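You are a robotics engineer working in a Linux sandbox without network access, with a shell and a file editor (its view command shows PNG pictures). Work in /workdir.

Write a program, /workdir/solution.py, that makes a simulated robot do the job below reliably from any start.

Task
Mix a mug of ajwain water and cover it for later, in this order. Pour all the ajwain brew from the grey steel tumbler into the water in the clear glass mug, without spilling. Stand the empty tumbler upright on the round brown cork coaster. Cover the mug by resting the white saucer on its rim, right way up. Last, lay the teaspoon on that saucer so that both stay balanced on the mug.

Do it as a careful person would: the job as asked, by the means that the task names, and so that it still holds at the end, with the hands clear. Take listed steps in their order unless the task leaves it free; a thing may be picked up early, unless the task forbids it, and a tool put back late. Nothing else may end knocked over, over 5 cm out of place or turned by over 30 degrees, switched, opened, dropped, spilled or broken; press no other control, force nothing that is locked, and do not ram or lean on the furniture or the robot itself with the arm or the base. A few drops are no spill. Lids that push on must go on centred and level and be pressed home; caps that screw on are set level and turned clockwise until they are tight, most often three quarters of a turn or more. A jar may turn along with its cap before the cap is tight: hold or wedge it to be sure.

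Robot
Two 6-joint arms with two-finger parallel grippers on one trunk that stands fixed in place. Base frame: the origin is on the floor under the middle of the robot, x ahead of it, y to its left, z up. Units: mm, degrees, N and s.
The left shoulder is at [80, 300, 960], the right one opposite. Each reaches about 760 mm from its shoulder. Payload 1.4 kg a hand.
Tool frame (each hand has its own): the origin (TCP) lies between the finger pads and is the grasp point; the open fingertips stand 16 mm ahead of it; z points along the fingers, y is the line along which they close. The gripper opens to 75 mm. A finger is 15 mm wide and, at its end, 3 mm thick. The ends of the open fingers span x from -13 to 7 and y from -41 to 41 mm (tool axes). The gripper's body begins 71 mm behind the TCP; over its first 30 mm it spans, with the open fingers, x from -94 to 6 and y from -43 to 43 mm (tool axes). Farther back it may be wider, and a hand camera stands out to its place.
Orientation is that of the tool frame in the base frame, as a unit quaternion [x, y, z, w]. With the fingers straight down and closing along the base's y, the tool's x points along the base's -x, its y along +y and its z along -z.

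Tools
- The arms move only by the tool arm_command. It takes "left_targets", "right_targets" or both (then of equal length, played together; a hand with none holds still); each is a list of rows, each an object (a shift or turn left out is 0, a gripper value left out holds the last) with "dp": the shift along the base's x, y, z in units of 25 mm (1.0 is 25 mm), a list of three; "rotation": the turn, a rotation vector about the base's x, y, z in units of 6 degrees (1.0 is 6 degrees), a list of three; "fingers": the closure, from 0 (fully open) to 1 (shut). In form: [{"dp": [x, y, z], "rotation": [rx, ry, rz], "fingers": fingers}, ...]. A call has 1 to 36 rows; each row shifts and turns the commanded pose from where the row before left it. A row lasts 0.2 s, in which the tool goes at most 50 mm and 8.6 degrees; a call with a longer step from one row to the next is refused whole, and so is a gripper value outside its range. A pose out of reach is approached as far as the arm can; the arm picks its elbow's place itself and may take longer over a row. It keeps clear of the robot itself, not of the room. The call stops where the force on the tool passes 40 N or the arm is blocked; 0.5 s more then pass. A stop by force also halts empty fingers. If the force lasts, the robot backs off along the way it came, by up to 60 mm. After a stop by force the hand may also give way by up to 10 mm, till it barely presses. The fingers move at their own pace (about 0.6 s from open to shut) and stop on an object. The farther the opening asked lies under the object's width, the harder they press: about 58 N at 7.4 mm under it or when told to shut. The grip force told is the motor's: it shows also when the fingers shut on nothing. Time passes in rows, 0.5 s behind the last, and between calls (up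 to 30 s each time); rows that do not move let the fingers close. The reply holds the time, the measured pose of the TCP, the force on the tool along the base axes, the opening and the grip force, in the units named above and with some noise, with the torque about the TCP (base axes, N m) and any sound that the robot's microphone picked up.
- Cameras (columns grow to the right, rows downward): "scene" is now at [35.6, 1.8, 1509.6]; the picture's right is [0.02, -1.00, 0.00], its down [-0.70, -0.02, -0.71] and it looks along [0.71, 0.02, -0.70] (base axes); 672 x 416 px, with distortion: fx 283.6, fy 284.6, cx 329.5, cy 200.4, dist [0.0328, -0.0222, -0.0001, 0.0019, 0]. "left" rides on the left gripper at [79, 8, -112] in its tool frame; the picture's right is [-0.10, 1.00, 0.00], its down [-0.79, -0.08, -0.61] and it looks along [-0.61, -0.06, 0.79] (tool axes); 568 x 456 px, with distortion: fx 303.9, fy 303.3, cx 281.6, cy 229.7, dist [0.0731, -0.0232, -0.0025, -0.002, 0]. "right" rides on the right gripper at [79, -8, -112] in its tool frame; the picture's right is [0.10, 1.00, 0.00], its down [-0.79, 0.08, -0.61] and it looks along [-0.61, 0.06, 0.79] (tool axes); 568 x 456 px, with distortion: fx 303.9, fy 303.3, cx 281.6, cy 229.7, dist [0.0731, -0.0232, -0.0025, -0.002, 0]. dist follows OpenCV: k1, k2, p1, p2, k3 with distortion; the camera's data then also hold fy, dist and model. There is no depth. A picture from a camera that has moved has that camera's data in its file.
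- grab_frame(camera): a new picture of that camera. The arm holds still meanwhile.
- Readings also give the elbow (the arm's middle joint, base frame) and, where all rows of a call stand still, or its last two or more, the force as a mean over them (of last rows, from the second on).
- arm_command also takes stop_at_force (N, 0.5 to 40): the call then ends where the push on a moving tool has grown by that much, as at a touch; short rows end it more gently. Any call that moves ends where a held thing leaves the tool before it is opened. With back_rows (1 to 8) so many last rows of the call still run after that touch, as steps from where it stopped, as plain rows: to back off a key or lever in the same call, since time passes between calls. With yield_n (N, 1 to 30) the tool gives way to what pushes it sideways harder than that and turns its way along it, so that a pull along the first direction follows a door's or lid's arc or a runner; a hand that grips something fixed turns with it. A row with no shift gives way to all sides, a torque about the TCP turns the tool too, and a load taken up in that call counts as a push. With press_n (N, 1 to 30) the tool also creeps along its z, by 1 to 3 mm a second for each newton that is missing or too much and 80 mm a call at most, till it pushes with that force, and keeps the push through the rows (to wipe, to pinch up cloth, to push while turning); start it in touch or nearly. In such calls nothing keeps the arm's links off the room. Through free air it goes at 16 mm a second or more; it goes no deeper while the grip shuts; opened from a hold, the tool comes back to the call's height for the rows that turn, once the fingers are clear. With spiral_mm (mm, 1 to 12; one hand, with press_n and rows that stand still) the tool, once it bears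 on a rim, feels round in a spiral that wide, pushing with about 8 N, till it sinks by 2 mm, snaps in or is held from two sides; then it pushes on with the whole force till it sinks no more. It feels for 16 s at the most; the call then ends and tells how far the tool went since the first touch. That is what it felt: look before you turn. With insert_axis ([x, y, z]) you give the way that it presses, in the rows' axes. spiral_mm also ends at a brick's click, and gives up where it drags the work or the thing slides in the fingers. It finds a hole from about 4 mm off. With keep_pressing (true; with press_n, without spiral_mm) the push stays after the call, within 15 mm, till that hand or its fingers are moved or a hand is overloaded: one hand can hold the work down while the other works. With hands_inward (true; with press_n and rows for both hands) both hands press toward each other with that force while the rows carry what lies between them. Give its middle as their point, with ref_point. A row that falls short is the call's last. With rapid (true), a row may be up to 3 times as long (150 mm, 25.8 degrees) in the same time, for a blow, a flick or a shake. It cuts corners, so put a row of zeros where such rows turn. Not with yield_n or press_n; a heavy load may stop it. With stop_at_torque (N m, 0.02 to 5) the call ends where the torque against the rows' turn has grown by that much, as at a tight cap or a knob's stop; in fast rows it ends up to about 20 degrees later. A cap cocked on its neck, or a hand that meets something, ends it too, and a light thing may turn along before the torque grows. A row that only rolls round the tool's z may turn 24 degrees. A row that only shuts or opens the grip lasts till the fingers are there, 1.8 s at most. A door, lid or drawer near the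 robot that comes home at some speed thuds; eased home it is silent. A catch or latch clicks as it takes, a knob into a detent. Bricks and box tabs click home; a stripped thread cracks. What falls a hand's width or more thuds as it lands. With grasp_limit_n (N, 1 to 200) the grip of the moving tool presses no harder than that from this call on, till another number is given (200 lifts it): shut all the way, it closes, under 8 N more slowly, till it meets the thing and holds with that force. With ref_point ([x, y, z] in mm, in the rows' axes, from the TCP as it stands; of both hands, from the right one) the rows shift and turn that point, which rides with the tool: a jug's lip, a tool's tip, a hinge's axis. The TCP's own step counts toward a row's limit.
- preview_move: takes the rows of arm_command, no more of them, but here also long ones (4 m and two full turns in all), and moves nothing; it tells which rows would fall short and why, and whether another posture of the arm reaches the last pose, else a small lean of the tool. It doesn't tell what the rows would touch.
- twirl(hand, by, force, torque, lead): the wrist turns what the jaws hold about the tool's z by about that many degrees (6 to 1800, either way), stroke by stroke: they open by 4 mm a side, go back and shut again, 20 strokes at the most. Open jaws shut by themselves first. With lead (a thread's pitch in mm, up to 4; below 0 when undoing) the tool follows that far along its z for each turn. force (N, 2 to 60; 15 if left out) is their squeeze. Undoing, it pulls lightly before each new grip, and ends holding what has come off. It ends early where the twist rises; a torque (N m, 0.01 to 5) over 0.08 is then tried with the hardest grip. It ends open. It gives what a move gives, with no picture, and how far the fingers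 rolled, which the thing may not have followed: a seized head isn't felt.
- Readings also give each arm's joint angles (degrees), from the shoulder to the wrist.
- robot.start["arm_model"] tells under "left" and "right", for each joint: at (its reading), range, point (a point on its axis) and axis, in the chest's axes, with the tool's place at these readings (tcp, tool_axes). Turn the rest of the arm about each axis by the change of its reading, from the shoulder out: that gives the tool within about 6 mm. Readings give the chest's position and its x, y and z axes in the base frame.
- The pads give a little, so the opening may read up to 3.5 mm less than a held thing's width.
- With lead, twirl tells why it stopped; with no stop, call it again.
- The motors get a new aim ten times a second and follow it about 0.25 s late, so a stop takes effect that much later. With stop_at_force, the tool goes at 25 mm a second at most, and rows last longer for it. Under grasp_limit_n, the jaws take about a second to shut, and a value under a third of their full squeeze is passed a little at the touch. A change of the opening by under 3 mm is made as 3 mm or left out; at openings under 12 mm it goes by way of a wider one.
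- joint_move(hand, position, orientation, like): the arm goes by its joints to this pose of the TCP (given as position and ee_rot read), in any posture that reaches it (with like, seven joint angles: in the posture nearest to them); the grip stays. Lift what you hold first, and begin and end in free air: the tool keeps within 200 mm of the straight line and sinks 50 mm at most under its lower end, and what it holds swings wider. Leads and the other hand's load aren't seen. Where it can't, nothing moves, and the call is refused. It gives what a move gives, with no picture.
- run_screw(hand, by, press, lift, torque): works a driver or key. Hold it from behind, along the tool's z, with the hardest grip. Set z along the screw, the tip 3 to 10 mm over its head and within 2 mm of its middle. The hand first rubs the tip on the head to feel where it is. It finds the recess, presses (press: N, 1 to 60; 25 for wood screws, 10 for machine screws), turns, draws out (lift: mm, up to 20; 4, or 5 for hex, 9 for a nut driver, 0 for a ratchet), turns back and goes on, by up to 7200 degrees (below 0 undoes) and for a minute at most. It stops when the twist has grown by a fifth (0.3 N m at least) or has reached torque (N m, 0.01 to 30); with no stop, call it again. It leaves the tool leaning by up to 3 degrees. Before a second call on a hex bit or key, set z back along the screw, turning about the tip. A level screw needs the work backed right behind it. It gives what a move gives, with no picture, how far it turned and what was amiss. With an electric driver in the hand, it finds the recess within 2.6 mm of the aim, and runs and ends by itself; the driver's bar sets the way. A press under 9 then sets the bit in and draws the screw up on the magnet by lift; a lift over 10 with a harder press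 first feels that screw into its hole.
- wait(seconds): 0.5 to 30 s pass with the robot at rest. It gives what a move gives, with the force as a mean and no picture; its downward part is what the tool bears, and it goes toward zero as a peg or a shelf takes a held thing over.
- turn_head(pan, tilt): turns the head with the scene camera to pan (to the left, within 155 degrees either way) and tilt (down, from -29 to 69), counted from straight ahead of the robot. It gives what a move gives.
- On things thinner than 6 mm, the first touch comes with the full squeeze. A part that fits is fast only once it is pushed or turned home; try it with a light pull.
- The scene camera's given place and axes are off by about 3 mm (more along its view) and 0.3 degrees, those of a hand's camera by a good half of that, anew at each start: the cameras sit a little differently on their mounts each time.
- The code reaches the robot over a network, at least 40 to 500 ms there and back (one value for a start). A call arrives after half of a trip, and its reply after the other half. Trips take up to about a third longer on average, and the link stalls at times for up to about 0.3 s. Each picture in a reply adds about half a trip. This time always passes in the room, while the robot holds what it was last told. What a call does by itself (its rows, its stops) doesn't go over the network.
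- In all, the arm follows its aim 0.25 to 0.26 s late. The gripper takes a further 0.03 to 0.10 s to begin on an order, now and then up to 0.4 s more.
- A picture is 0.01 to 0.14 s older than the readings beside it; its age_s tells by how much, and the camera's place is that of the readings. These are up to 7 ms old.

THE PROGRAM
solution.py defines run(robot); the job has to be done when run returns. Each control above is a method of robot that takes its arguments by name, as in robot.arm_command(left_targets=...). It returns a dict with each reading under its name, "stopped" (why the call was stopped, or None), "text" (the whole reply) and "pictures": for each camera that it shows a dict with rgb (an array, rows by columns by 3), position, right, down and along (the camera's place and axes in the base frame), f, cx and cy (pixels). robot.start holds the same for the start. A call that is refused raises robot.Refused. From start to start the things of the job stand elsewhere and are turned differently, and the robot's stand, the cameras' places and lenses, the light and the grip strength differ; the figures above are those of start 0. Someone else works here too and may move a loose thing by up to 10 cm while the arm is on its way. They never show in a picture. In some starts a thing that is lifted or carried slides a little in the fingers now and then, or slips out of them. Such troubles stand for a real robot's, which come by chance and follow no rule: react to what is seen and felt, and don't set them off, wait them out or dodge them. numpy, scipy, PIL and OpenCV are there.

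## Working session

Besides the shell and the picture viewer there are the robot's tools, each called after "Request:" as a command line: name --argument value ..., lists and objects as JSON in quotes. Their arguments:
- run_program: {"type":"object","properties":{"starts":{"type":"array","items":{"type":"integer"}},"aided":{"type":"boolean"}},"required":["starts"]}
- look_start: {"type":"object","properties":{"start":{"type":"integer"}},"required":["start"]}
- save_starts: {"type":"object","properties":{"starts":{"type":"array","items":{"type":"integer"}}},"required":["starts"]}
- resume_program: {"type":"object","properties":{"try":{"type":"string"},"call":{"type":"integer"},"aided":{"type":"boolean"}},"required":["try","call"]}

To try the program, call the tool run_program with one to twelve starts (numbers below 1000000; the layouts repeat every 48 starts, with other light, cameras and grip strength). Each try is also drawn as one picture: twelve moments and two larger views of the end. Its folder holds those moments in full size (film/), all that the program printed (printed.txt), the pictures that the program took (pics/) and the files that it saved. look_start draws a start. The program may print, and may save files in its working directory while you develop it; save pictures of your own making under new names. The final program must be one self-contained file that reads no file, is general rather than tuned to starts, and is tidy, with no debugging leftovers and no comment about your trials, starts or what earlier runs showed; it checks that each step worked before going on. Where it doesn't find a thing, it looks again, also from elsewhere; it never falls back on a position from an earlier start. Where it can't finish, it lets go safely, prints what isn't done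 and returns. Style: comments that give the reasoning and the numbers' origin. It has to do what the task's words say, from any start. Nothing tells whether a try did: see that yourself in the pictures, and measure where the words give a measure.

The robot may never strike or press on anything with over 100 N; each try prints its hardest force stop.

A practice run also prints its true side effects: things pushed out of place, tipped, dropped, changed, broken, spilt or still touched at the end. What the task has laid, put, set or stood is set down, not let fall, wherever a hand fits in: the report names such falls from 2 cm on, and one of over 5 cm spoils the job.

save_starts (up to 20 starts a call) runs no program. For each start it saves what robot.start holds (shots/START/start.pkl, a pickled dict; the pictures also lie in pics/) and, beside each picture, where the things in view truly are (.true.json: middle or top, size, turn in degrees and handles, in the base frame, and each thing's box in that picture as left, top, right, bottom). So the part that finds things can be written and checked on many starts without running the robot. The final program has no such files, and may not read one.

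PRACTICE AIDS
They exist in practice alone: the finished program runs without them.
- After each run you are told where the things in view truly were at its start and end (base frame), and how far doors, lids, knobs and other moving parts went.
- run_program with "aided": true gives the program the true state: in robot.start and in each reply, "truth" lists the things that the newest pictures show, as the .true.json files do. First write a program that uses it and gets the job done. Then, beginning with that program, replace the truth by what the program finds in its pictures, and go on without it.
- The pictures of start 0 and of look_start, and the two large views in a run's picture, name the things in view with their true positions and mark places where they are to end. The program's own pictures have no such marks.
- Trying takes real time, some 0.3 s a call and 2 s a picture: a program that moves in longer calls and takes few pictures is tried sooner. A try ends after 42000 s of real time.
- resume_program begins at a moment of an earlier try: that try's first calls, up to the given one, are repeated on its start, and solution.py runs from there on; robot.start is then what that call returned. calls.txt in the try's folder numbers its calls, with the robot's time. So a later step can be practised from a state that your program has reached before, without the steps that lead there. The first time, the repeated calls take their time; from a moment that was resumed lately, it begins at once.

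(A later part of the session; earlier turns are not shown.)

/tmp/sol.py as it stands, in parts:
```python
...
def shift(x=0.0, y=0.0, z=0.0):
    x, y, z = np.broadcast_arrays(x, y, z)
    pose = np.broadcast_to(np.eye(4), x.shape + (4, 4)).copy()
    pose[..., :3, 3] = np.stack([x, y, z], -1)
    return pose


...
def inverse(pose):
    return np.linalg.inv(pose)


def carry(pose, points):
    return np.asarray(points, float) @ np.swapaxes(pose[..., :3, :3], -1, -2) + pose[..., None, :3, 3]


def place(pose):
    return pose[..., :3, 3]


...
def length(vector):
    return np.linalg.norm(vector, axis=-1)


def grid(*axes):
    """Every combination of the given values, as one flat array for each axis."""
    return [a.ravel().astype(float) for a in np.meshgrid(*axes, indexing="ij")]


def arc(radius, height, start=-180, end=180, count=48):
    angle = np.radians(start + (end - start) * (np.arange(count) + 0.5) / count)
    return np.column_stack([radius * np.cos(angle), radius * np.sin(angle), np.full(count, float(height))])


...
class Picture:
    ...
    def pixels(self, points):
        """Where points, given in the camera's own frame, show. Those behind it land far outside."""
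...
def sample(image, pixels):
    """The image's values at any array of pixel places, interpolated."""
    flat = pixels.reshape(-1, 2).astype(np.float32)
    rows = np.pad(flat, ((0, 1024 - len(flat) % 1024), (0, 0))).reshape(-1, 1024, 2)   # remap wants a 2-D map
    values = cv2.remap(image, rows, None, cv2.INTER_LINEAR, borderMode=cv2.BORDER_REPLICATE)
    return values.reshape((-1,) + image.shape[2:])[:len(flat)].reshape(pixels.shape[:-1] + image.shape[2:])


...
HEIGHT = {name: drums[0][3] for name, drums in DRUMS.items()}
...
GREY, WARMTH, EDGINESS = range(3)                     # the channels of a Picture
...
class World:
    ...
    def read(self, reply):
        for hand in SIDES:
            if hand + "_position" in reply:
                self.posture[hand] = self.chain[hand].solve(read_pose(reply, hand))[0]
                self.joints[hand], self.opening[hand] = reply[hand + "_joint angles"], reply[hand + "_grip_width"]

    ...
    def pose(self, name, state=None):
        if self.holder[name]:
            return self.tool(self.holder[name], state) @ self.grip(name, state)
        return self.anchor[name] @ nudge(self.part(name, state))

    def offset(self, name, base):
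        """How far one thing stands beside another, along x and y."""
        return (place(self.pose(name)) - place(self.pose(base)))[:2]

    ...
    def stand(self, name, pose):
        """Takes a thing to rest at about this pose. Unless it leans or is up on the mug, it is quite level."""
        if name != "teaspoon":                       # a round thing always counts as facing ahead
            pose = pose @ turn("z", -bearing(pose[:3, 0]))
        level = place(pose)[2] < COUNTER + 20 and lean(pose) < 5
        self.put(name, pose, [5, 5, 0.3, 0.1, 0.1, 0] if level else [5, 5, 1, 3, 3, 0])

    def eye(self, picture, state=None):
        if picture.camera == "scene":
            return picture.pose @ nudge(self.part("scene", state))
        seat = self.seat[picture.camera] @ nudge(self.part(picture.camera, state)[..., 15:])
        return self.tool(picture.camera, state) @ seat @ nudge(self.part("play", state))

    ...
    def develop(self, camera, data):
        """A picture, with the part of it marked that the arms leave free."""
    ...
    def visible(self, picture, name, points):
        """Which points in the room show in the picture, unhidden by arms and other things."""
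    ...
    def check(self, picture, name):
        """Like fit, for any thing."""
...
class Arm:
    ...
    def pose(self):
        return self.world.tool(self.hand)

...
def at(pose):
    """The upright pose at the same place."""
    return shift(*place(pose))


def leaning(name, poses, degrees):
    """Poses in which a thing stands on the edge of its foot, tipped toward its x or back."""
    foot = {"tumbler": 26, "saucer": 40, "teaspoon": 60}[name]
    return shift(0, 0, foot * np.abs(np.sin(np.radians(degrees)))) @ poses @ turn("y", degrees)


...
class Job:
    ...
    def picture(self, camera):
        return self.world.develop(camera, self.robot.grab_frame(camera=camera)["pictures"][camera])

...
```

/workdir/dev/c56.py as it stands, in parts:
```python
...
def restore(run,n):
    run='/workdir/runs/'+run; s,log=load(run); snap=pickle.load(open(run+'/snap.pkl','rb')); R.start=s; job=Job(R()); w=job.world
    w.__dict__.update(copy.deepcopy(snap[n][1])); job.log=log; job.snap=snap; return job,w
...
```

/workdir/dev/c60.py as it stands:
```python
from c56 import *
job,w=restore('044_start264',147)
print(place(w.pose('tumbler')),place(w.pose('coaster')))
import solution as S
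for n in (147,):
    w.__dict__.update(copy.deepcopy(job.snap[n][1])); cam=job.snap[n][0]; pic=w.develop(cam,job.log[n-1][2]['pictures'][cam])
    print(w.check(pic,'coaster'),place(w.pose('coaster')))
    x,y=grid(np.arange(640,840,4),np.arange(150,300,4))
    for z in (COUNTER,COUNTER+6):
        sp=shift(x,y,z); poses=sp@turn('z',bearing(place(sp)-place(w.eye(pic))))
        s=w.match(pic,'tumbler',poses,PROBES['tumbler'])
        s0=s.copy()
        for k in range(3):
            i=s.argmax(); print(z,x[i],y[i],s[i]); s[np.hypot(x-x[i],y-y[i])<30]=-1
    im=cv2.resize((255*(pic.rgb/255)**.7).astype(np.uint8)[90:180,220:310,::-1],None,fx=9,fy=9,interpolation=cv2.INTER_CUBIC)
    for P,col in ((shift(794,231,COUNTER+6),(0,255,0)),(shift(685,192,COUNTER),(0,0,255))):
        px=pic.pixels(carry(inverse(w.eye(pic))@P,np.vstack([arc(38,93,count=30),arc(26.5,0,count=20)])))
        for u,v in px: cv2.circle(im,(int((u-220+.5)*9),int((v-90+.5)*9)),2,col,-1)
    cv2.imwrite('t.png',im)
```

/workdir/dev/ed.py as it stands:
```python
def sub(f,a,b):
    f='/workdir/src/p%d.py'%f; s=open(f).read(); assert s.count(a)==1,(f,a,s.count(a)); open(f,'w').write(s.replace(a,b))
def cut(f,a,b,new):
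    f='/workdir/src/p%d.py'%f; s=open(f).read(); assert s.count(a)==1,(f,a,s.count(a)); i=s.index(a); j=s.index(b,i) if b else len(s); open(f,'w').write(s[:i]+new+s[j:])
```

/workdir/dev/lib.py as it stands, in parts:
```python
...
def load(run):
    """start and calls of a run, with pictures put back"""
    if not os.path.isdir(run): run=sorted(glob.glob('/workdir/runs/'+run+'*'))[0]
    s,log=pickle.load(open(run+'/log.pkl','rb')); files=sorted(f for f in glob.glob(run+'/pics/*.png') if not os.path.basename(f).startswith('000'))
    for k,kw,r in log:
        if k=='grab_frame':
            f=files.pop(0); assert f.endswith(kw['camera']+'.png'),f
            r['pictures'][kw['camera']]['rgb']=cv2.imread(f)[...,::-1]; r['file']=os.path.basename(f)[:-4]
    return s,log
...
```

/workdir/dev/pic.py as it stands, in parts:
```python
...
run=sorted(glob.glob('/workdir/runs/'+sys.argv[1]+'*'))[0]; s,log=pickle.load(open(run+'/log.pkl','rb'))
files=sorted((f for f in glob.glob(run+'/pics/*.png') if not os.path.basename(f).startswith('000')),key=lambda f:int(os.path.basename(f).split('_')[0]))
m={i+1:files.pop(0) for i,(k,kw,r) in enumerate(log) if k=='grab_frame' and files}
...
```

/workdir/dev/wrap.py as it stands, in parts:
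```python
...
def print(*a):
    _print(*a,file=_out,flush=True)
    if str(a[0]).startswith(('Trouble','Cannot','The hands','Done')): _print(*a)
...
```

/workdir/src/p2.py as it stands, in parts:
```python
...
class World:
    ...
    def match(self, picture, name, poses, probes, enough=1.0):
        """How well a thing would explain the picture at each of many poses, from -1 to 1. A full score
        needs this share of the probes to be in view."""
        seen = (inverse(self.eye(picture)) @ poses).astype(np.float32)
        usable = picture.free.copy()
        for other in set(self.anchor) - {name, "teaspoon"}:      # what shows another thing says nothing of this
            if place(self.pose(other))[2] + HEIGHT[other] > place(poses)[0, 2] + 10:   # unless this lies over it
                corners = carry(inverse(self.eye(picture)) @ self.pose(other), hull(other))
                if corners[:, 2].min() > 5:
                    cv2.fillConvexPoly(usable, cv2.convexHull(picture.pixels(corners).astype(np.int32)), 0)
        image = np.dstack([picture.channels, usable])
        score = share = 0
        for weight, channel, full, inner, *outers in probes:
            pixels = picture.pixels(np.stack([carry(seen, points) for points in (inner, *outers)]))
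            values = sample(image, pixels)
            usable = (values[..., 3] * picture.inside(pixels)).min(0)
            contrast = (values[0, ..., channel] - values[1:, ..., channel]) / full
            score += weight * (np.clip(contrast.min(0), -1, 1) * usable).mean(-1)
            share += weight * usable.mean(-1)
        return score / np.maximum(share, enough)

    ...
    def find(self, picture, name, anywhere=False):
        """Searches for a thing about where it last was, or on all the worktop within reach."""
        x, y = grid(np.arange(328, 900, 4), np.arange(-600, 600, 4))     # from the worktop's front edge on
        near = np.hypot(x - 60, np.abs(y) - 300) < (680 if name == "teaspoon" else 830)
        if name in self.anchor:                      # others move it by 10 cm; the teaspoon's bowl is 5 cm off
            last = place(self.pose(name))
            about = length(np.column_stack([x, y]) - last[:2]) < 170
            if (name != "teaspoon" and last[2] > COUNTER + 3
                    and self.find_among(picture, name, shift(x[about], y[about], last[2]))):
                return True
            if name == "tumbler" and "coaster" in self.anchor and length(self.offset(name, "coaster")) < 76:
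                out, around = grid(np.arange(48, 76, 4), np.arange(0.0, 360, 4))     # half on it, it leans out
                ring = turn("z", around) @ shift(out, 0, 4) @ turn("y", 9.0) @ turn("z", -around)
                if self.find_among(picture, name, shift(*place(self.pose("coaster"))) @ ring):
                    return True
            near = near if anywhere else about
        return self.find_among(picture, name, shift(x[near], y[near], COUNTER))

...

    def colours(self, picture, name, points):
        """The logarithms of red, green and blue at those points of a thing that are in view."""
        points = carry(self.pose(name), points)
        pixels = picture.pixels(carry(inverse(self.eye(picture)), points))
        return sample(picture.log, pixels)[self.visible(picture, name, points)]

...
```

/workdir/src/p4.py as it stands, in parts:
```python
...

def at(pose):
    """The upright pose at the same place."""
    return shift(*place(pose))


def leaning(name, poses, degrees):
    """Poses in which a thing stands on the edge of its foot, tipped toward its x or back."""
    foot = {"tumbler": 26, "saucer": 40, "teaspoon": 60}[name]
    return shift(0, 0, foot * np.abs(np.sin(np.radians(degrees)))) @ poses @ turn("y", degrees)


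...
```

View /workdir/dev/t.png

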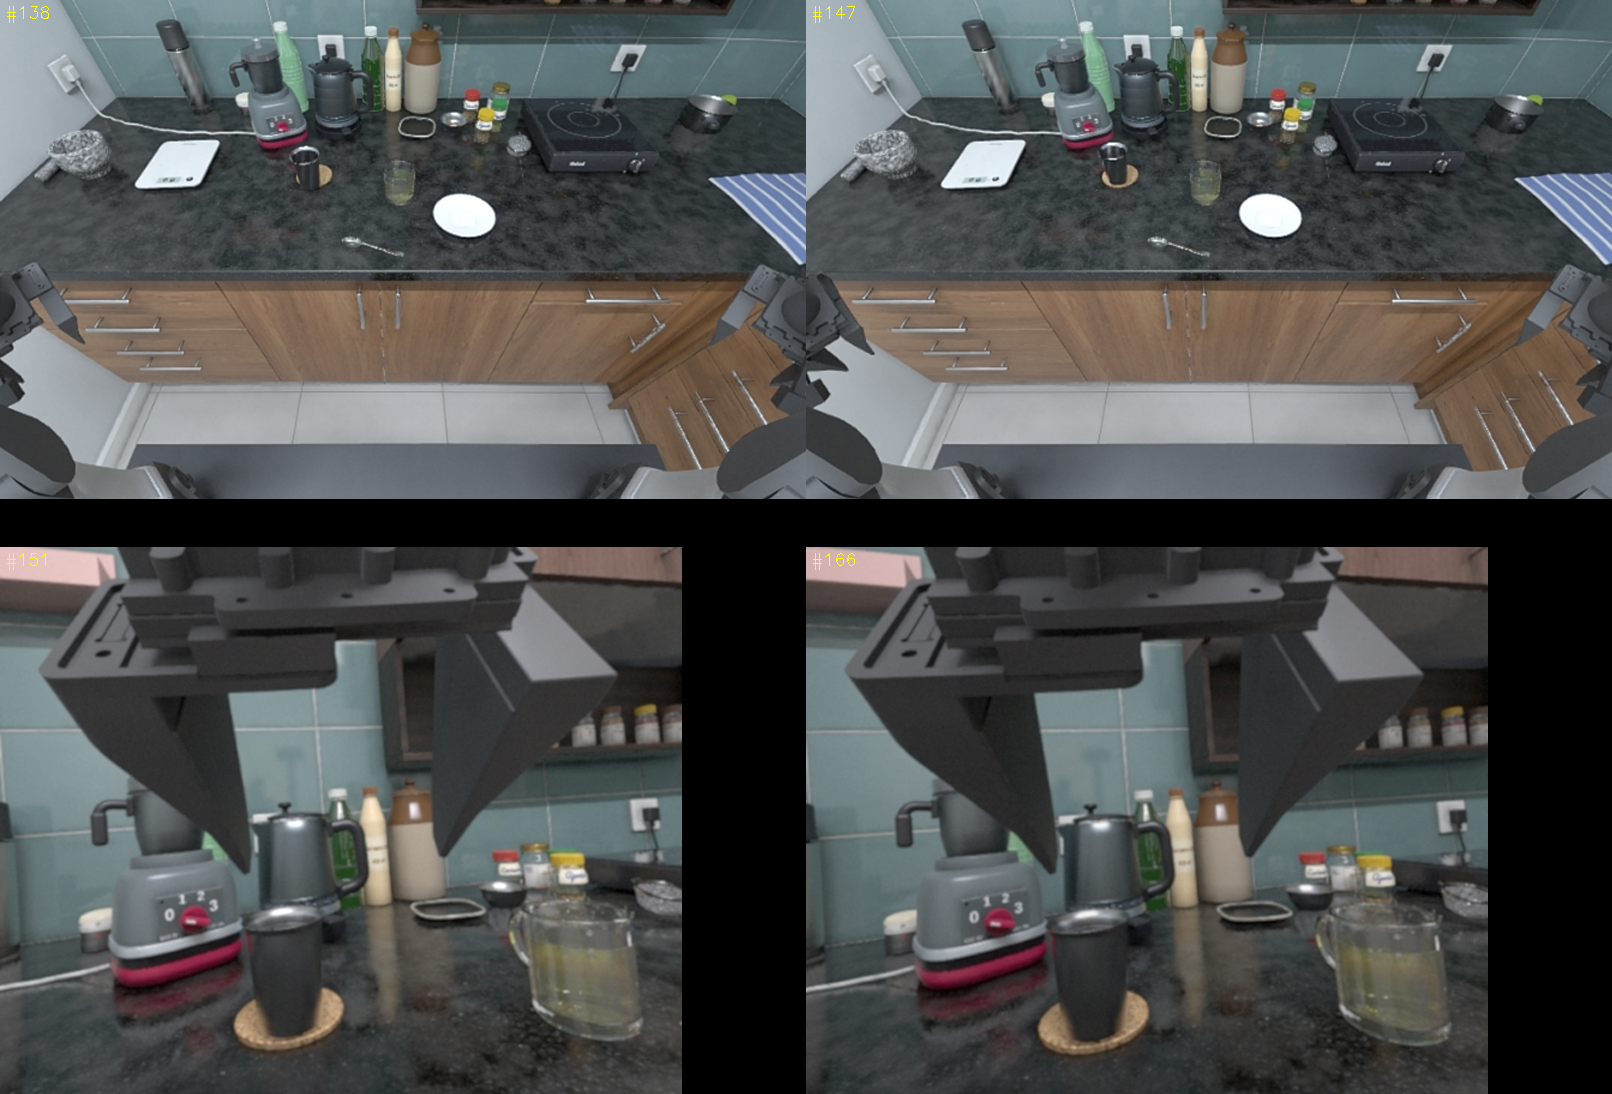

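```bash
cd /workdir/dev; python - <<'E'
s=open('lib.py').read()
s=s.replace("files=sorted(f for f in glob.glob(run+'/pics/*.png') if not os.path.basename(f).startswith('000'))","files=sorted((f for f in glob.glob(run+'/pics/*.png') if not os.path.basename(f).startswith('000')),key=lambda f:int(os.path.basename(f).split('_')[0]))")
open('lib.py','w').write(s)
E
sed -i '/import solution as S/d' c60.py; python c60.py
```

```text
[793.32 229.21 916.  ] [811.13 228.65 909.58]
1.0 [811.1  228.66 909.57]
910.0 796.0 230.0 0.4759286
910.0 688.0 194.0 0.47096777
910.0 640.0 150.0 0.1388213
916.0 684.0 194.0 0.5178916
916.0 788.0 230.0 0.43562892
916.0 724.0 210.0 0.1501398
```

View /workdir/dev/t.png

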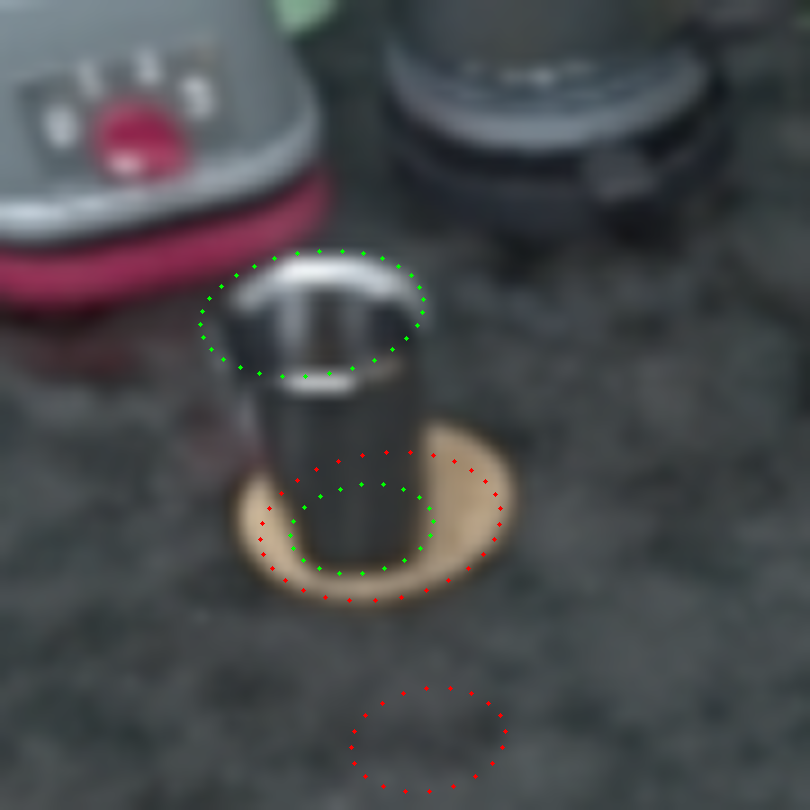

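```bash
cd /workdir; cp -r src src_v12; cat dev/ed.py; sed -n 1,110p src/p1.py
```

```text
def sub(f,a,b):
    f='/workdir/src/p%d.py'%f; s=open(f).read(); assert s.count(a)==1,(f,a,s.count(a)); open(f,'w').write(s.replace(a,b))
def cut(f,a,b,new):
    f='/workdir/src/p%d.py'%f; s=open(f).read(); assert s.count(a)==1,(f,a,s.count(a)); i=s.index(a); j=s.index(b,i) if b else len(s); open(f,'w').write(s[:i]+new+s[j:])
"""Pours the brew into the mug, stands the tumbler on the coaster, covers the mug and lays the teaspoon on top.

The arms' readings are off by millimetres and degrees, and the cameras give no depth. So one filter (World)
fits the things' known outlines in every picture, and estimates from that both where the things are and how
the arms truly stand. Arm moves a hand to true poses, clear of everything. Job weighs every hand and grip
against the arms' reach, and looks before and after each move that matters.

The gripper's sizes, the limits of a row and the cameras' errors are those of the robot's description. The
things' sizes and looks, the worktop's height and the hand's outline are measured in calibrated pictures, and
the joints' friction and softness on the arm. Costs only rank choices: 1 is about a millimetre off the ideal.
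"""
import collections
import contextlib
import copy
import itertools

import cv2
import numpy as np
from scipy.spatial import KDTree
from scipy.spatial.transform import Rotation

# Units: mm, degrees, N. Poses are 4x4 matrices; most helpers take whole stacks of them.
COUNTER = 910.0                        # height of the worktop
SIDES = {"left": 1, "right": -1}       # sign of each shoulder's y
OPEN = 75.0                            # the gripper's full opening


class Trouble(Exception):
    """A step cannot be carried out, or did not work."""


# ---------------------------------------------------------------- geometry

def shift(x=0.0, y=0.0, z=0.0):
    x, y, z = np.broadcast_arrays(x, y, z)
    pose = np.broadcast_to(np.eye(4), x.shape + (4, 4)).copy()
    pose[..., :3, 3] = np.stack([x, y, z], -1)
    return pose


def turn(axis, degrees):
    i, j = {"x": (1, 2), "y": (2, 0), "z": (0, 1)}[axis]
    angle = np.radians(degrees)
    pose = shift(0 * angle)
    pose[..., i, i] = pose[..., j, j] = np.cos(angle)
    pose[..., j, i], pose[..., i, j] = np.sin(angle), -np.sin(angle)
    return pose


def nudge(step):
    """The pose that is a shift (first three numbers) and a rotation vector (last three)."""
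    step = np.asarray(step, float)
    pose = shift(step[..., 0], step[..., 1], step[..., 2])
    pose[..., :3, :3] = Rotation.from_rotvec(step[..., 3:6], degrees=True).as_matrix()
    return pose


def step_of(pose):
    """The inverse of nudge."""
    return np.concatenate([place(pose), Rotation.from_matrix(pose[..., :3, :3]).as_rotvec(degrees=True)], -1)


def inverse(pose):
    return np.linalg.inv(pose)


def carry(pose, points):
    return np.asarray(points, float) @ np.swapaxes(pose[..., :3, :3], -1, -2) + pose[..., None, :3, 3]


def place(pose):
    return pose[..., :3, 3]


def lean(pose):
    """Angle of the pose's z axis from the vertical."""
    return np.degrees(np.arccos(np.clip(pose[..., 2, 2], -1, 1)))


def bearing(vector):
    return np.degrees(np.arctan2(vector[..., 1], vector[..., 0]))


def wrap(degrees):
    return (degrees + 180) % 360 - 180


def length(vector):
    return np.linalg.norm(vector, axis=-1)


def grid(*axes):
    """Every combination of the given values, as one flat array for each axis."""
    return [a.ravel().astype(float) for a in np.meshgrid(*axes, indexing="ij")]


def arc(radius, height, start=-180, end=180, count=48):
    angle = np.radians(start + (end - start) * (np.arange(count) + 0.5) / count)
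    return np.column_stack([radius * np.cos(angle), radius * np.sin(angle), np.full(count, float(height))])


def aim(heading, pitch, roll=0.0):
    """Tool orientation: fingers along the heading, pitched below the horizontal. At roll 0 they
    close sideways and the hand camera hangs underneath."""
    return turn("z", heading) @ turn("y", pitch) @ turn("x", roll) @ turn("y", 90.0)


def read_pose(reply, hand):
    pose = shift(*reply[hand + "_position"])
    pose[:3, :3] = Rotation.from_quat(reply[hand + "_ee_rot"]).as_matrix()
```

```bash
cd /workdir; cat src/p3.py; cat dev/wrap2.py | head -80
```

```text
# ---------------------------------------------------------------- moving an arm

def mesh(*counts):
    """Weights that turn the eight corners of a block into a lattice of points through it."""
    weights = np.ones((1, 1))
    for count in counts:
        share = np.linspace(0, 1, count)
        weights = np.kron(weights, np.column_stack([1 - share, share]))
    return weights


def between(first, last, count):
    """Poses on the straight way from one to another, turning evenly."""
    step = step_of(inverse(first) @ last)
    return first @ nudge(np.linspace(0, 1, count)[:, None] * step)


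def strides(poses):
    """The length of each step of a path; a degree counts as 4 mm."""
    steps = step_of(inverse(poses[:-1]) @ poses[1:])
    return np.maximum(length(steps[:, :3]), 4 * length(steps[:, 3:]))


class Arm:
    """Moves one arm to true poses: past its joints' errors and friction, and clear of the things."""

    STICTION = np.array([0.25, 0.7, 0.5, 0.45, 0.25, 0.25])    # how far a joint's aim must lead it
    SOFTNESS = np.array([0.72, 0.72, 0.72, 5.7, 5.7, 5.7])     # degrees that a joint gives per N m
    LATTICE = mesh(4, 4, 3)
    # The saucer's thin rim would pass between the lattice's points, and on the mug a touch knocks it off.
    KEEP_OUT = {"saucer": [(0, 85, -15, 20)]}

    def __init__(self, robot, world, hand):
        self.robot, self.world, self.hand = robot, world, hand
        self.chain = world.chain[hand]
        self.command = None                          # rows are steps from this pose
        self.bearing = np.zeros(6)                   # the part of its lead that holds up the load
        self.headroom = -2.0                         # least gap to the worktop: the blocks are a little large
        self.sync()

    @property
    def posture(self):
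        return self.world.posture[self.hand]

    @property
    def pose(self):
        return self.world.tool(self.hand)

    @property
    def opening(self):
        return self.world.opening[self.hand]

    @property
    def held(self):
        return next((name for name, holder in self.world.holder.items() if holder == self.hand), None)

    def heading(self, pose):
        """The direction from the shoulder to a pose."""
        return bearing(place(pose) - self.chain.base)

    def solve(self, poses):
        return self.chain.true_posture(poses, self.world.part(self.hand), self.world.load[self.hand])

    def poses(self, postures):
        return self.chain.true_pose(postures, self.world.part(self.hand), self.world.load[self.hand])

    def droop(self, posture):
        """How far the held thing's weight pulls the joints from their aim."""
        if not self.held:
            return np.zeros(6)
        frames = np.array(self.chain.frames(posture))
        middle = place(frames[6] @ self.world.grip(self.held) @ shift(0, 0, 0.4 * HEIGHT[self.held]))
        axes = frames[range(6), :3, [2, 1, 1, 1, 2, 0]]
        torques = np.cross(middle - place(frames[:6]), [0, 0, -self.world.load[self.hand] / 1000])
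        return self.SOFTNESS * (torques * axes).sum(1)

    def lead(self):
        """How far the joints' aim lies beyond them, other than for the load."""
        return self.chain.solve(self.command)[0] - self.posture - self.bearing

    def sync(self):
        """A move on the spot, which makes the robot agree on the commanded pose."""
        self.command = self.chain.frames(self.posture + self.bearing)[-1]
        with contextlib.suppress(self.robot.Refused):
            self.world.read(self.robot.joint_move(
                hand=self.hand, position=place(self.command).tolist(), like=self.world.joints[self.hand],
                orientation=Rotation.from_matrix(self.command[:3, :3]).as_quat().tolist()))

    def check_aim(self):
        """In free air, a lead beyond what friction explains means that the robot holds another aim."""
        if not self.held and np.abs(self.lead()).max() > 2.5:
            self.sync()

    def send(self, rows, **options):
        try:
            reply = self.robot.arm_command(**{self.hand + "_targets": rows}, **options)
        except self.robot.Refused as refusal:
            self.sync()
            raise Trouble(f"the {self.hand} arm refused a move ({refusal})") from None
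        self.world.read(reply)
        if reply["stopped"]:                         # the rest of the rows was not played
            self.bearing = np.zeros(6)
            self.sync()
        name = self.held
        shut = name == "tumbler" and self.opening < LEAST_WIDTH[name]
        if shut or name and "left the tool" in (reply["stopped"] or ""):
            self.world.release(name)
            raise Trouble(f"the {name} slipped out of the fingers")
        if reply["stopped"]:
            raise Trouble(f"the {self.hand} arm was stopped ({reply['stopped']})")

    def fingers(self, opening, **options):
        self.send([{"fingers": 1 - opening / OPEN}] * 2, **options)

    def follow(self, path, pace):
        """Runs along postures at up to pace mm a row, easing in and out. A joint sticks until its aim
        leads it by a certain angle, so that lead is added in the direction in which it is to go."""
        path = np.vstack([self.posture, np.clip(path, self.chain.low, self.chain.high)])
        swings = 3 * np.abs(np.diff(path, axis=0)).max(1)            # a nearly straight arm folds fast, and overshoots
        along = np.r_[0, np.cumsum(np.maximum(strides(self.chain.frames(path)[-1]), swings) + 1e-6)]
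        calls = int(along[-1] / (20 * pace)) + 1
        for start, end in itertools.pairwise(np.linspace(0, along[-1], calls + 1)):
            count = int(1.6 * (end - start) / pace) + 2
            stations = start + (end - start) * (1 - np.cos(np.linspace(0, np.pi, count + 1))) / 2
            postures = np.column_stack([np.interp(stations, along, joint) for joint in path.T])
            # The robot's aim wanders by a millimetre, which is degrees to a nearly straight elbow. So a lead beyond
            # what friction explains is not taken back on a turn, but fades within a few seconds as the aim does.
            lead = np.clip(self.lead(), -self.STICTION, self.STICTION)
            wander, rows = self.lead() - lead, []
            for before, posture in itertools.pairwise(postures):
                lead += 4 * self.STICTION * (posture - before)       # reversed over half a degree
                lead, wander = np.clip(lead, -self.STICTION, self.STICTION), 0.92 * wander
                self.bearing = -self.droop(posture)
                step = step_of(inverse(self.command) @ self.chain.frames(posture + lead + wander + self.bearing)[-1])
                step /= max(1, length(step[:3]) / 48, length(step[3:]) / 8.4)    # a row's limits; the next catches up
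                dp, rotation = step.reshape(2, 3) @ self.command[:3, :3].T
                rows.append({"dp": (dp / 25).tolist(), "rotation": (rotation / 6).tolist()})
                self.command = self.command @ nudge(step)
            self.send(rows + [{"dp": [0, 0, 0]}])

    def line(self, pose, pace=8):
        self.follow(self.solve(between(self.pose, pose, 12))[0][1:], pace)

    def settle(self, pose, within, leeway=0):
        """Works off what friction has left of the way to a pose, as far as the joints' limits allow. The tool
        may stay above or below it by the leeway."""
        exact, height = np.clip(self.solve(pose)[0], self.chain.low, self.chain.high), place(pose)[2]
        for _ in range(5):
            goal = self.swung(exact, np.clip(place(self.pose)[2], height - leeway, height + leeway))
            if strides(self.poses(np.stack([self.posture, goal])))[0] < within:
                break
            self.follow(goal, 8)

    def swung(self, posture, height):
        """The posture in which the shoulder alone has taken the tool to this height. The tool works about
        level with the shoulder, so it moves nearly upright."""
        tool = place(self.poses(posture))
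        return posture + np.degrees((tool[2] - height) / length((tool - self.chain.base)[:2])) * np.eye(6)[1]

    def lower(self, height):
        """Brings the tool down by the shoulder alone. On a straight way the elbow may have to turn back,
        and then it overshoots by up to a centimetre."""
        if place(self.pose)[2] > height + 1.5:
            self.follow(self.swung(self.posture, height), 4)

    # ------------------------------------------------------------ keeping clear

    def other_arm(self):
        """Points that fill the other arm and what it holds, ready for asking distances."""
        world, hand = self.world, "right" if self.hand == "left" else "left"
        points = [(mesh(6, 4, 4) @ world.body(hand, world.posture[hand], world.opening[hand])).reshape(-1, 3)]
        points += [carry(world.pose(name), hull(name)) for name in world.anchor if world.holder[name] == hand]
        return KDTree(np.vstack(points))

    def gaps(self, postures, other_arm=None, opening=None, grip=None, skip=()):
        """For each posture, how far the arm with what it holds is from the worktop (first), from where
        the mug's handle may be (second), and from each thing and the other arm."""
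        world = self.world
        corners = world.body(self.hand, postures, self.opening if opening is None else opening)
        points = (self.LATTICE @ corners).reshape(len(postures), -1, 3)
        name, in_hand = grip or (self.held, self.held and world.grip(self.held))
        if name:
            points = np.concatenate([points, carry(self.poses(postures) @ in_hand, hull(name))], 1)
        far = np.full(points.shape[:2], 100.0)
        short = np.minimum(world.edge - 25 - points[..., 0], points[..., 2] - COUNTER + 50)    # over the doors' handles
        gaps = [np.maximum(points[..., 2] - COUNTER, short),
                world.gap("mug", points, [(0, 70, 0, 78)]) if "mug" in world.anchor else far,
                other_arm.query(points[:, ::5], distance_upper_bound=150)[0] - 50 if other_arm else far]
        gaps += [world.gap(other, points, self.KEEP_OUT.get(other)) for other in world.anchor
                 if other not in (name, *skip)]
        return np.stack([gap.min(1) for gap in gaps], 1)

    def travel(self, pose, pace=30):
        """Goes to a pose, if need be by way of points above and behind both ends."""
        ends = np.stack([self.pose, pose])
        goal, slack = self.solve(pose)
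        if slack < -3:
            raise Trouble(f"the {self.hand} arm does not reach that far")
        other_arm = self.other_arm()
        end_gaps = self.gaps(np.stack([self.posture, goal]), other_arm)

        def leg(first, last, margin, nearest):
            """The postures between two poses, or None if the way is not clear."""
            poses = between(first, last, int(strides(np.stack([first, last]))[0] / 15) + 2)
            postures, slack = self.solve(poses)
            if not self.held:                        # only what is held must stay level
                postures, slack = np.linspace(postures[0], postures[-1], len(poses)), slack[[0, -1]]
            if slack.min() < -4 or place(poses)[:, 0].min() < nearest:
                return None
            # Close to its ends a way may be as tight as they are.
            away = length(place(self.poses(postures))[:, None] - place(ends))
            need = np.minimum(margin, (end_gaps + 0.01 * margin * away[..., None] - 2).min(1))
            return postures if (self.gaps(postures, other_arm) > need).all() else None

        def detour(pair):
            return strides(np.stack([ends[0], pair[0][0], pair[1][0], ends[1]])).sum()

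        back, up = grid([0, 25, 50, 110, 200], [0, 40, 90, 140, 190])
        # What is carried stays well over the worktop if it can, so that it would not fall to the floor.
        over_worktop = min(*place(ends)[:, 0], 480) - 35
        demands = [(25, over_worktop), (12, over_worktop)] if self.held else []
        for demand in demands + [(25, -np.inf), (12, -np.inf), (3, -np.inf)]:
            ways = []
            for end in ends:
                heading = np.radians(self.heading(end))
                vias = shift(-back * np.cos(heading), -back * np.sin(heading), up) @ end
                ways.append([(via, postures) for via in vias if (postures := leg(end, via, *demand)) is not None])
            for (first, out), (last, back_in) in sorted(itertools.product(*ways), key=detour):
                across = leg(first, last, *demand)
                if across is not None:
                    self.check_aim()
                    self.follow(np.vstack([out, across, back_in[::-1]]), pace)
                    return self.check_aim()
        raise Trouble(f"no free way for the {self.hand} arm")

    def best(self, poses, cost, room=30, extra=None, **how):
        """The cheapest of many sequences of poses that the arm can follow clear of the things: its cost
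        (infinite if there is none) and index. Too little room, or a joint near its limit, adds to the cost."""
        postures, slack = self.solve(poses)
        slack = slack.min(1)
        cost = np.where(slack > 0.3, cost + 2 * np.maximum(10 - slack, 0) + 0.1 * np.maximum(40 - slack, 0), np.inf)
        cost += 6 * np.maximum(21 - postures[..., 2].min(1), 0)      # there the elbow's friction can read as 40 N
        winner, lowest = None, np.inf
        for index in np.argsort(cost):
            if cost[index] >= lowest:
                break
            gaps = self.gaps(postures[index], **how)
            total = cost[index] + 3 * max(room - gaps[:, 1:].min(), 0) + 15 * max(3 - gaps[:, 1].min(), 0)
            total += extra(poses[index]) if extra else 0
            if gaps[:, 0].min() > self.headroom and gaps[:, 2:].min() > 0.15 * room and total < lowest:
                winner, lowest = index, total
        return lowest, winner
def _note(arm, what, name=None, tool=None):
    job=_J[0]; r=job.robot; w=job.world; name=name or arm.held or _J[1]
    if r.truth: r.grab_frame(camera=arm.hand)
    e=''
    if tool is not None:
        e=step_of(arm.pose@inverse(tool)); e[:3]=place(arm.pose)-place(tool); e='err %s'%e
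    est=''
    if name in w.anchor: P=w.pose(name); est='%s %.0f'%(place(P@shift(0,0,HEIGHT[name]/2)),lean(P))+(' yaw %.0f'%bearing(P[:3,0]) if name=='teaspoon' else '')
    print('%4d #%d %-7s %s %s w %.1f | est %s | %s'%(r.clock,len(r.log),what,arm.hand[0],e,arm.opening,est,tr(r,name) if r.truth and name else ''))
_J=[None,None]
def _wrap(cls,name,after=None,before=None):
    f=getattr(cls,name)
    def g(self,*a,**k):
        if before: before(self,*a,**k)
        out=f(self,*a,**k)
        if after: after(self,*a,**k)
        return out
    setattr(cls,name,g)
_wrap(Job,'__init__',lambda s,r: _J.__setitem__(0,s))
def _pk0(s,arm,name,grip):
    _J[1]=name; print('PICK',name,arm.hand,np.argmin([abs(g-grip).sum() for g,_ in grips(name)]))
_wrap(Job,'pick',before=_pk0)
_wrap(Arm,'fingers',lambda s,o,**k: (o==0 or s.world.anchor and _J[1] and length(place(s.pose)-place(s.world.pose(_J[1])))<110) and _note(s,'jaws%d'%o))
_wrap(Arm,'line',lambda s,p,*a: _J[1] and _note(s,'line',None,p))
_wrap(Arm,'settle',lambda s,p,w=0,**k: w<4 and _note(s,'settle',None,p))
_wrap(Job,'set_down',before=lambda s,arm,p: print('SET',arm.held,place(p),'lean %.0f'%lean(p),'pitch %.0f'%(lean(s.tool_for(arm,p))-90)))
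_look=Job.look
def _look2(self,camera,sought=(),anywhere=False):
    w=self.world; q={}; chk=w.check; fnd=w.find
    def check(p,n):
        r=chk(p,n)
        if r is not None and n not in q: q[n]='%s%s%s'%(n[:3],'+' if r else '-','%.2f'%r if 0<r<.75 else '')
        return r
    def find(p,n,a=False):
        q.setdefault(n,''); b=n in w.anchor and place(w.pose(n)); r=fnd(p,n,a); q[n]+=' find-%s%s'%(n[:3],('=%s'%(place(w.pose(n))-b)[:2] if b is not False else '!') if r else '?'); return r
    w.check=check; w.find=find
    try: out=_look(self,camera,sought,anywhere)
    finally: del w.check, w.find
    o='     #%d %-5s %s'%(len(self.robot.log),camera,' '.join(q.values()))
    for n in w.anchor:
        if w.holder[n]==camera and out[n]: o+=' d%s'%w.part(n)
    last=self.__dict__.setdefault('_t',{})
    for t in self.robot.truth:
        n=[n for n in _TN if _TN[n]==t['name']]
        if not n: continue
        c=np.array(t.get('centre') or t['top'])
        if n[0] in last and length(c-last[n[0]])>2 and not w.holder.get(n[0]): o+=' MOVED %s %s'%(n[0],c-last[n[0]])
        last[n[0]]=c
        if w.holder.get(n[0]): del last[n[0]]
    print(o); return out
Job.look=_look2
_ds=World.dark_share
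def _ds2(w,p):
    v=_ds(w,p); print('dark %.3f'%v); return v
World.dark_share=_ds2
_dev=World.develop; _snap={}
def _develop(w,camera,data):
    _snap[len(_J[0].robot.log)]=(camera,copy.deepcopy({k:getattr(w,k) for k in ('state','cov','posture','opening','load','anchor','holder')})); return _dev(w,camera,data)
World.develop=_develop
_run2=run
def run(robot):
    _run2(robot); _pk.dump(_snap,open('snap.pkl','wb'))
_cg=Job.check_grip
def _cg2(self,arm):
    w=self.world; n=arm.held; b=w.grip(n); _sh=_cg(self,arm); d=step_of(w.grip(n)@inverse(b)); o=''
    if n=='tumbler':
        g=inverse(w.grip(n)); tip=carry(g,[[0,0,16]])[0]; dirn=g[:2,2]/length(g[:2,2]); o='d%.0f h%.0f p%.0f'%(tip[:2]@dirn,tip[2],lean(g)-90)
    if n!='teaspoon': print('     #%d grip  %s w%.1f %s %s lean %.0f'%(len(self.robot.log),n[:3],arm.opening,'LOST' if not d.round(6).any() else d.round(),o,lean(w.pose(n))))
    return _sh
Job.check_grip=_cg2
_wc=World.water_colour
def _wc2(w,p):
    v=_wc(w,p); print('water %.2f %.2f'%tuple(v)); return v
World.water_colour=_wc2
# ---- fault injection (dev only)
_FAULT=None
if _FAULT=='saucer':
    _sd0=Job.set_down
    def _sd1(self,arm,pose,done=[]):
        if arm.held=='saucer' and not done: done.append(1); pose=shift(8,6,0)@pose
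```

```bash
cd /workdir/dev; python - <<'E'
from ed import *
sub(2,'''            if place(self.pose(other))[2] + HEIGHT[other] > place(poses)[0, 2] + 10:   # unless this lies over it
''','''            under = place(self.pose(other))[2] + HEIGHT[other] < place(poses)[0, 2] + 10
            if not under or name == "tumbler":       # unless this lies on it; the tumbler's lip is high above
''')
sub(2,'''            if name == "tumbler" and "coaster" in self.anchor and length(self.offset(name, "coaster")) < 76:
                out, around''','''            if name == "tumbler" and "coaster" in self.anchor and length(self.offset(name, "coaster")) < 76:
                if self.find_on_cork(picture):
                    return True
                out, around''')
sub(2,'''    def colours(self, picture, name, points):''','''    def find_on_cork(self, picture):
        """The tumbler's lip does not always shine. Well on the coaster, it is also told by the cork it hides."""
        cork = carry(self.pose("coaster"), np.vstack([arc(radius, 6, count=radius) for radius in range(4, 48, 4)]))
        if not self.visible(picture, "tumbler", cork + [0, 0, 1]).all():
            return False
        warmth = sample(picture.channels, picture.pixels(carry(inverse(self.eye(picture)), cork)))[:, WARMTH]
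        x, y = grid(*[np.arange(-40, 41, 2)] * 2)
        spots = at(self.pose("coaster")) @ shift(x, y, 6)
        sight, up = place(self.eye(picture)) - cork, np.arange(0, 90, 6)[:, None]
        rays = cork + up[..., None] * sight / sight[:, 2:]
        shows = (length(rays[..., :2] - place(spots)[:, None, None, :2]) > 27.5 + 0.07 * up).all(1)    # past its wall
        scores = np.corrcoef(warmth, shows)[0, 1:]
        best = scores.argmax()
        print("cork", scores[best].round(2), x[best], y[best], np.ptp(warmth).round(2))  # DEV
        # Farther out, its foot may overhang, and then the cork does not tell how far.
        if scores[best] < 0.8 or np.ptp(warmth) < 0.3 or np.hypot(x, y)[best] > 26:
            return False
        self.stand("tumbler", spots[best])
        return True

    def colours(self, picture, name, points):''')
cut(4,'def at(pose):','def leaning(','')
sub(1,'def lean(pose):','''def at(pose):
    """The upright pose at the same place."""
    return shift(*place(pose))


def lean(pose):''')
E
cat > c61.py <<'E'
from c56 import *
import sys
for run in sorted(glob.glob('/workdir/runs/04[0-4]_*')+glob.glob('/workdir/runs/03[89]_*')):
    if not os.path.exists(run+'/snap.pkl'): continue
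    snap=pickle.load(open(run+'/snap.pkl','rb'))
    def off(s):
        a=s['anchor']
        return 'tumbler' in a and 'coaster' in a and not s['holder']['tumbler'] and length(place(a['tumbler']-a['coaster'])[:2])<76
    ns=[n for n in snap if snap[n][0]=='scene' and off(snap[n][1])]
    if not ns: continue
    job,w=restore(os.path.basename(run),ns[0])
    for n in sorted({ns[0],ns[-1]}):
        w.__dict__.update(copy.deepcopy(snap[n][1])); pic=w.develop('scene',job.log[n-1][2]['pictures']['scene'])
        a=w.check(pic,'coaster'); b=w.check(pic,'tumbler')
        print(os.path.basename(run),n,'lip %.2f'%(b or 0),w.offset('tumbler','coaster').round(),end=' '); t=time.time(); r=w.find_on_cork(pic)
        if not r: print('   NO')
E
python c61.py 2>&1 | tail -130
```

```text
   NO
039_start219 167 lip 0.81 [ 0. -1.] cork 0.83 40.0 16.0 0.39
   NO
039_start220 80 lip 0.79 [ 2. -1.] cork 0.69 40.0 14.0 0.29
   NO
039_start220 178 lip 0.78 [ 4. -1.] cork 0.7 38.0 10.0 0.28
   NO
039_start221 82 lip 0.85 [ 2. -0.] cork 0.73 40.0 4.0 0.26
   NO
039_start221 138 lip 0.85 [ 2. -0.] cork 0.72 40.0 4.0 0.26
   NO
039_start250 81 lip 0.96 [ 3. -1.] cork 0.78 40.0 6.0 0.36
   NO
039_start250 157 lip 0.96 [ 3. -2.] cork 0.78 40.0 8.0 0.33
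   NO
039_start259 82 lip 1.00 [-3.  1.] cork 0.79 36.0 32.0 0.61
   NO
039_start259 170 lip 0.99 [-3.  1.] cork 0.81 36.0 32.0 0.58
   NO
040_start222 118 lip 0.85 [-6.  6.]    NO
040_start222 177 lip 0.71 [-5.  7.]    NO
040_start223 114 lip 0.85 [3. 1.] cork 0.69 40.0 22.0 0.29
   NO
040_start223 177 lip 0.88 [3. 1.] cork 0.69 40.0 14.0 0.29
   NO
040_start224 80 lip 0.93 [ 1. -2.] cork 0.8 38.0 6.0 0.27
   NO
040_start225 114 lip 0.88 [ 2. -0.] cork 0.82 40.0 22.0 0.49
   NO
040_start225 223 lip 0.88 [2. 0.] cork 0.83 40.0 22.0 0.48
   NO
040_start226 104 lip 0.88 [-22.   2.] cork 0.82 -4.0 6.0 0.61
040_start226 178 lip 0.93 [-9. -4.]    NO
040_start227 79 lip 0.94 [ 1. -1.] cork 0.79 40.0 22.0 0.53
   NO
040_start227 143 lip 0.97 [ 1. -1.] cork 0.79 40.0 22.0 0.56
   NO
040_start228 81 lip 0.92 [-3. -0.] cork 0.83 40.0 6.0 0.33
   NO
040_start228 147 lip 0.88 [-2. -0.] cork 0.83 36.0 4.0 0.33
   NO
040_start229 90 lip 0.83 [-13.   2.] cork 0.81 20.0 10.0 0.52
040_start229 159 lip 0.86 [-11.   2.]    NO
040_start230 80 lip 0.89 [ 1. -2.] cork 0.79 38.0 16.0 0.37
   NO
040_start230 138 lip 0.90 [ 2. -2.] cork 0.77 38.0 16.0 0.37
   NO
040_start231 78 lip 0.89 [ 3. -2.] cork 0.77 40.0 8.0 0.34
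   NO
040_start231 137 lip 0.89 [ 4. -2.] cork 0.76 40.0 8.0 0.33
   NO
040_start232 111 lip 0.90 [-23.   7.]    NO
040_start232 212 lip 0.85 [-11.   2.]    NO
040_start233 79 lip 0.81 [-2. -1.] cork 0.76 40.0 8.0 0.38
   NO
040_start233 159 lip 0.81 [-0. -1.] cork 0.76 38.0 16.0 0.35
   NO
042_start22 98 lip 0.92 [-5. -1.] cork 0.82 34.0 12.0 0.49
   NO
042_start22 420 lip 0.88 [-2. -1.] cork 0.85 36.0 14.0 0.51
   NO
042_start224 81 lip 0.93 [-4. -1.] cork 0.83 34.0 12.0 0.43
   NO
042_start224 183 lip 0.93 [-3. -1.] cork 0.85 34.0 12.0 0.41
   NO
042_start24 146 lip 0.00 [-30.   3.] cork 0.96 -40.0 20.0 0.69
   NO
042_start24 154 lip 0.71 [-55.   9.] cork 0.97 -36.0 18.0 0.67
   NO
042_start32 81 lip 0.86 [ 3. -3.] cork 0.52 38.0 -4.0 0.26
   NO
042_start32 178 lip 0.88 [ 4. -3.] cork 0.51 40.0 6.0 0.27
   NO
042_start9 87 lip 0.93 [ 4. -2.] cork 0.69 38.0 14.0 0.35
   NO
042_start9 160 lip 0.88 [ 6. -1.] cork 0.69 38.0 14.0 0.32
   NO
043_start234 91 lip 0.86 [-2.  0.] cork 0.78 38.0 36.0 0.51
   NO
043_start234 155 lip 0.85 [-0.  0.] cork 0.78 40.0 26.0 0.52
   NO
043_start235 83 lip 0.85 [-4.  0.] cork 0.8 38.0 10.0 0.47
   NO
043_start235 148 lip 0.86 [-4.  0.]    NO
043_start236 83 lip 0.90 [ 1. -1.] cork 0.82 40.0 4.0 0.39
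   NO
043_start236 147 lip 0.92 [ 2. -1.] cork 0.82 40.0 6.0 0.42
   NO
043_start237 90 lip 0.94 [-3. -1.] cork 0.76 34.0 14.0 0.42
   NO
043_start237 212 lip 0.93 [-1. -1.]    NO
043_start238 82 lip 0.92 [-4. -0.] cork 0.79 38.0 -4.0 0.47
   NO
043_start238 384 lip 0.92 [-2.  0.] cork 0.72 40.0 -6.0 0.52
   NO
043_start262 110 lip 0.89 [-2.  0.] cork 0.82 40.0 18.0 0.45
   NO
043_start262 199 lip 0.90 [-1.  0.] cork 0.82 40.0 20.0 0.44
   NO
043_start265 113 lip 0.99 [-36. -14.] cork 0.96 -26.0 -24.0 0.61
   NO
043_start265 194 lip 0.85 [-7. -1.] cork 0.83 28.0 -6.0 0.38
   NO
043_start280 109 lip 0.90 [-14.   6.]    NO
043_start280 202 lip 0.90 [-13.   6.]    NO
043_start307 84 lip 0.88 [-1. -1.] cork 0.81 40.0 22.0 0.52
   NO
043_start307 151 lip 0.88 [-1. -1.] cork 0.82 40.0 22.0 0.51
   NO
044_start238 79 lip 0.96 [-4.  2.] cork 0.81 38.0 0.0 0.46
   NO
044_start238 143 lip 0.96 [-4.  2.]    NO
044_start262 84 lip 0.90 [-5. -3.] cork 0.85 40.0 10.0 0.51
   NO
044_start262 175 lip 0.89 [-4. -3.] cork 0.85 40.0 10.0 0.51
   NO
044_start264 138 lip 0.93 [-43.   1.] cork 0.93 -34.0 10.0 0.64
   NO
044_start264 147 lip 0.00 [-18.   1.] cork 0.85 -6.0 6.0 0.61
044_start307 91 lip 0.90 [-3. -3.] cork 0.83 40.0 22.0 0.53
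   NO
044_start307 152 lip 0.89 [-3. -3.] cork 0.82 40.0 24.0 0.55
   NO
044_start310 85 lip 0.86 [-6. -2.] cork 0.86 40.0 14.0 0.52
   NO
044_start310 192 lip 0.88 [-5. -2.] cork 0.86 40.0 14.0 0.51
   NO
044_start312 133 lip 0.83 [-46.   6.] cork 0.96 -40.0 16.0 0.62
   NO
044_start312 217 lip 0.00 [-11.   4.] cork 0.82 12.0 20.0 0.59
```

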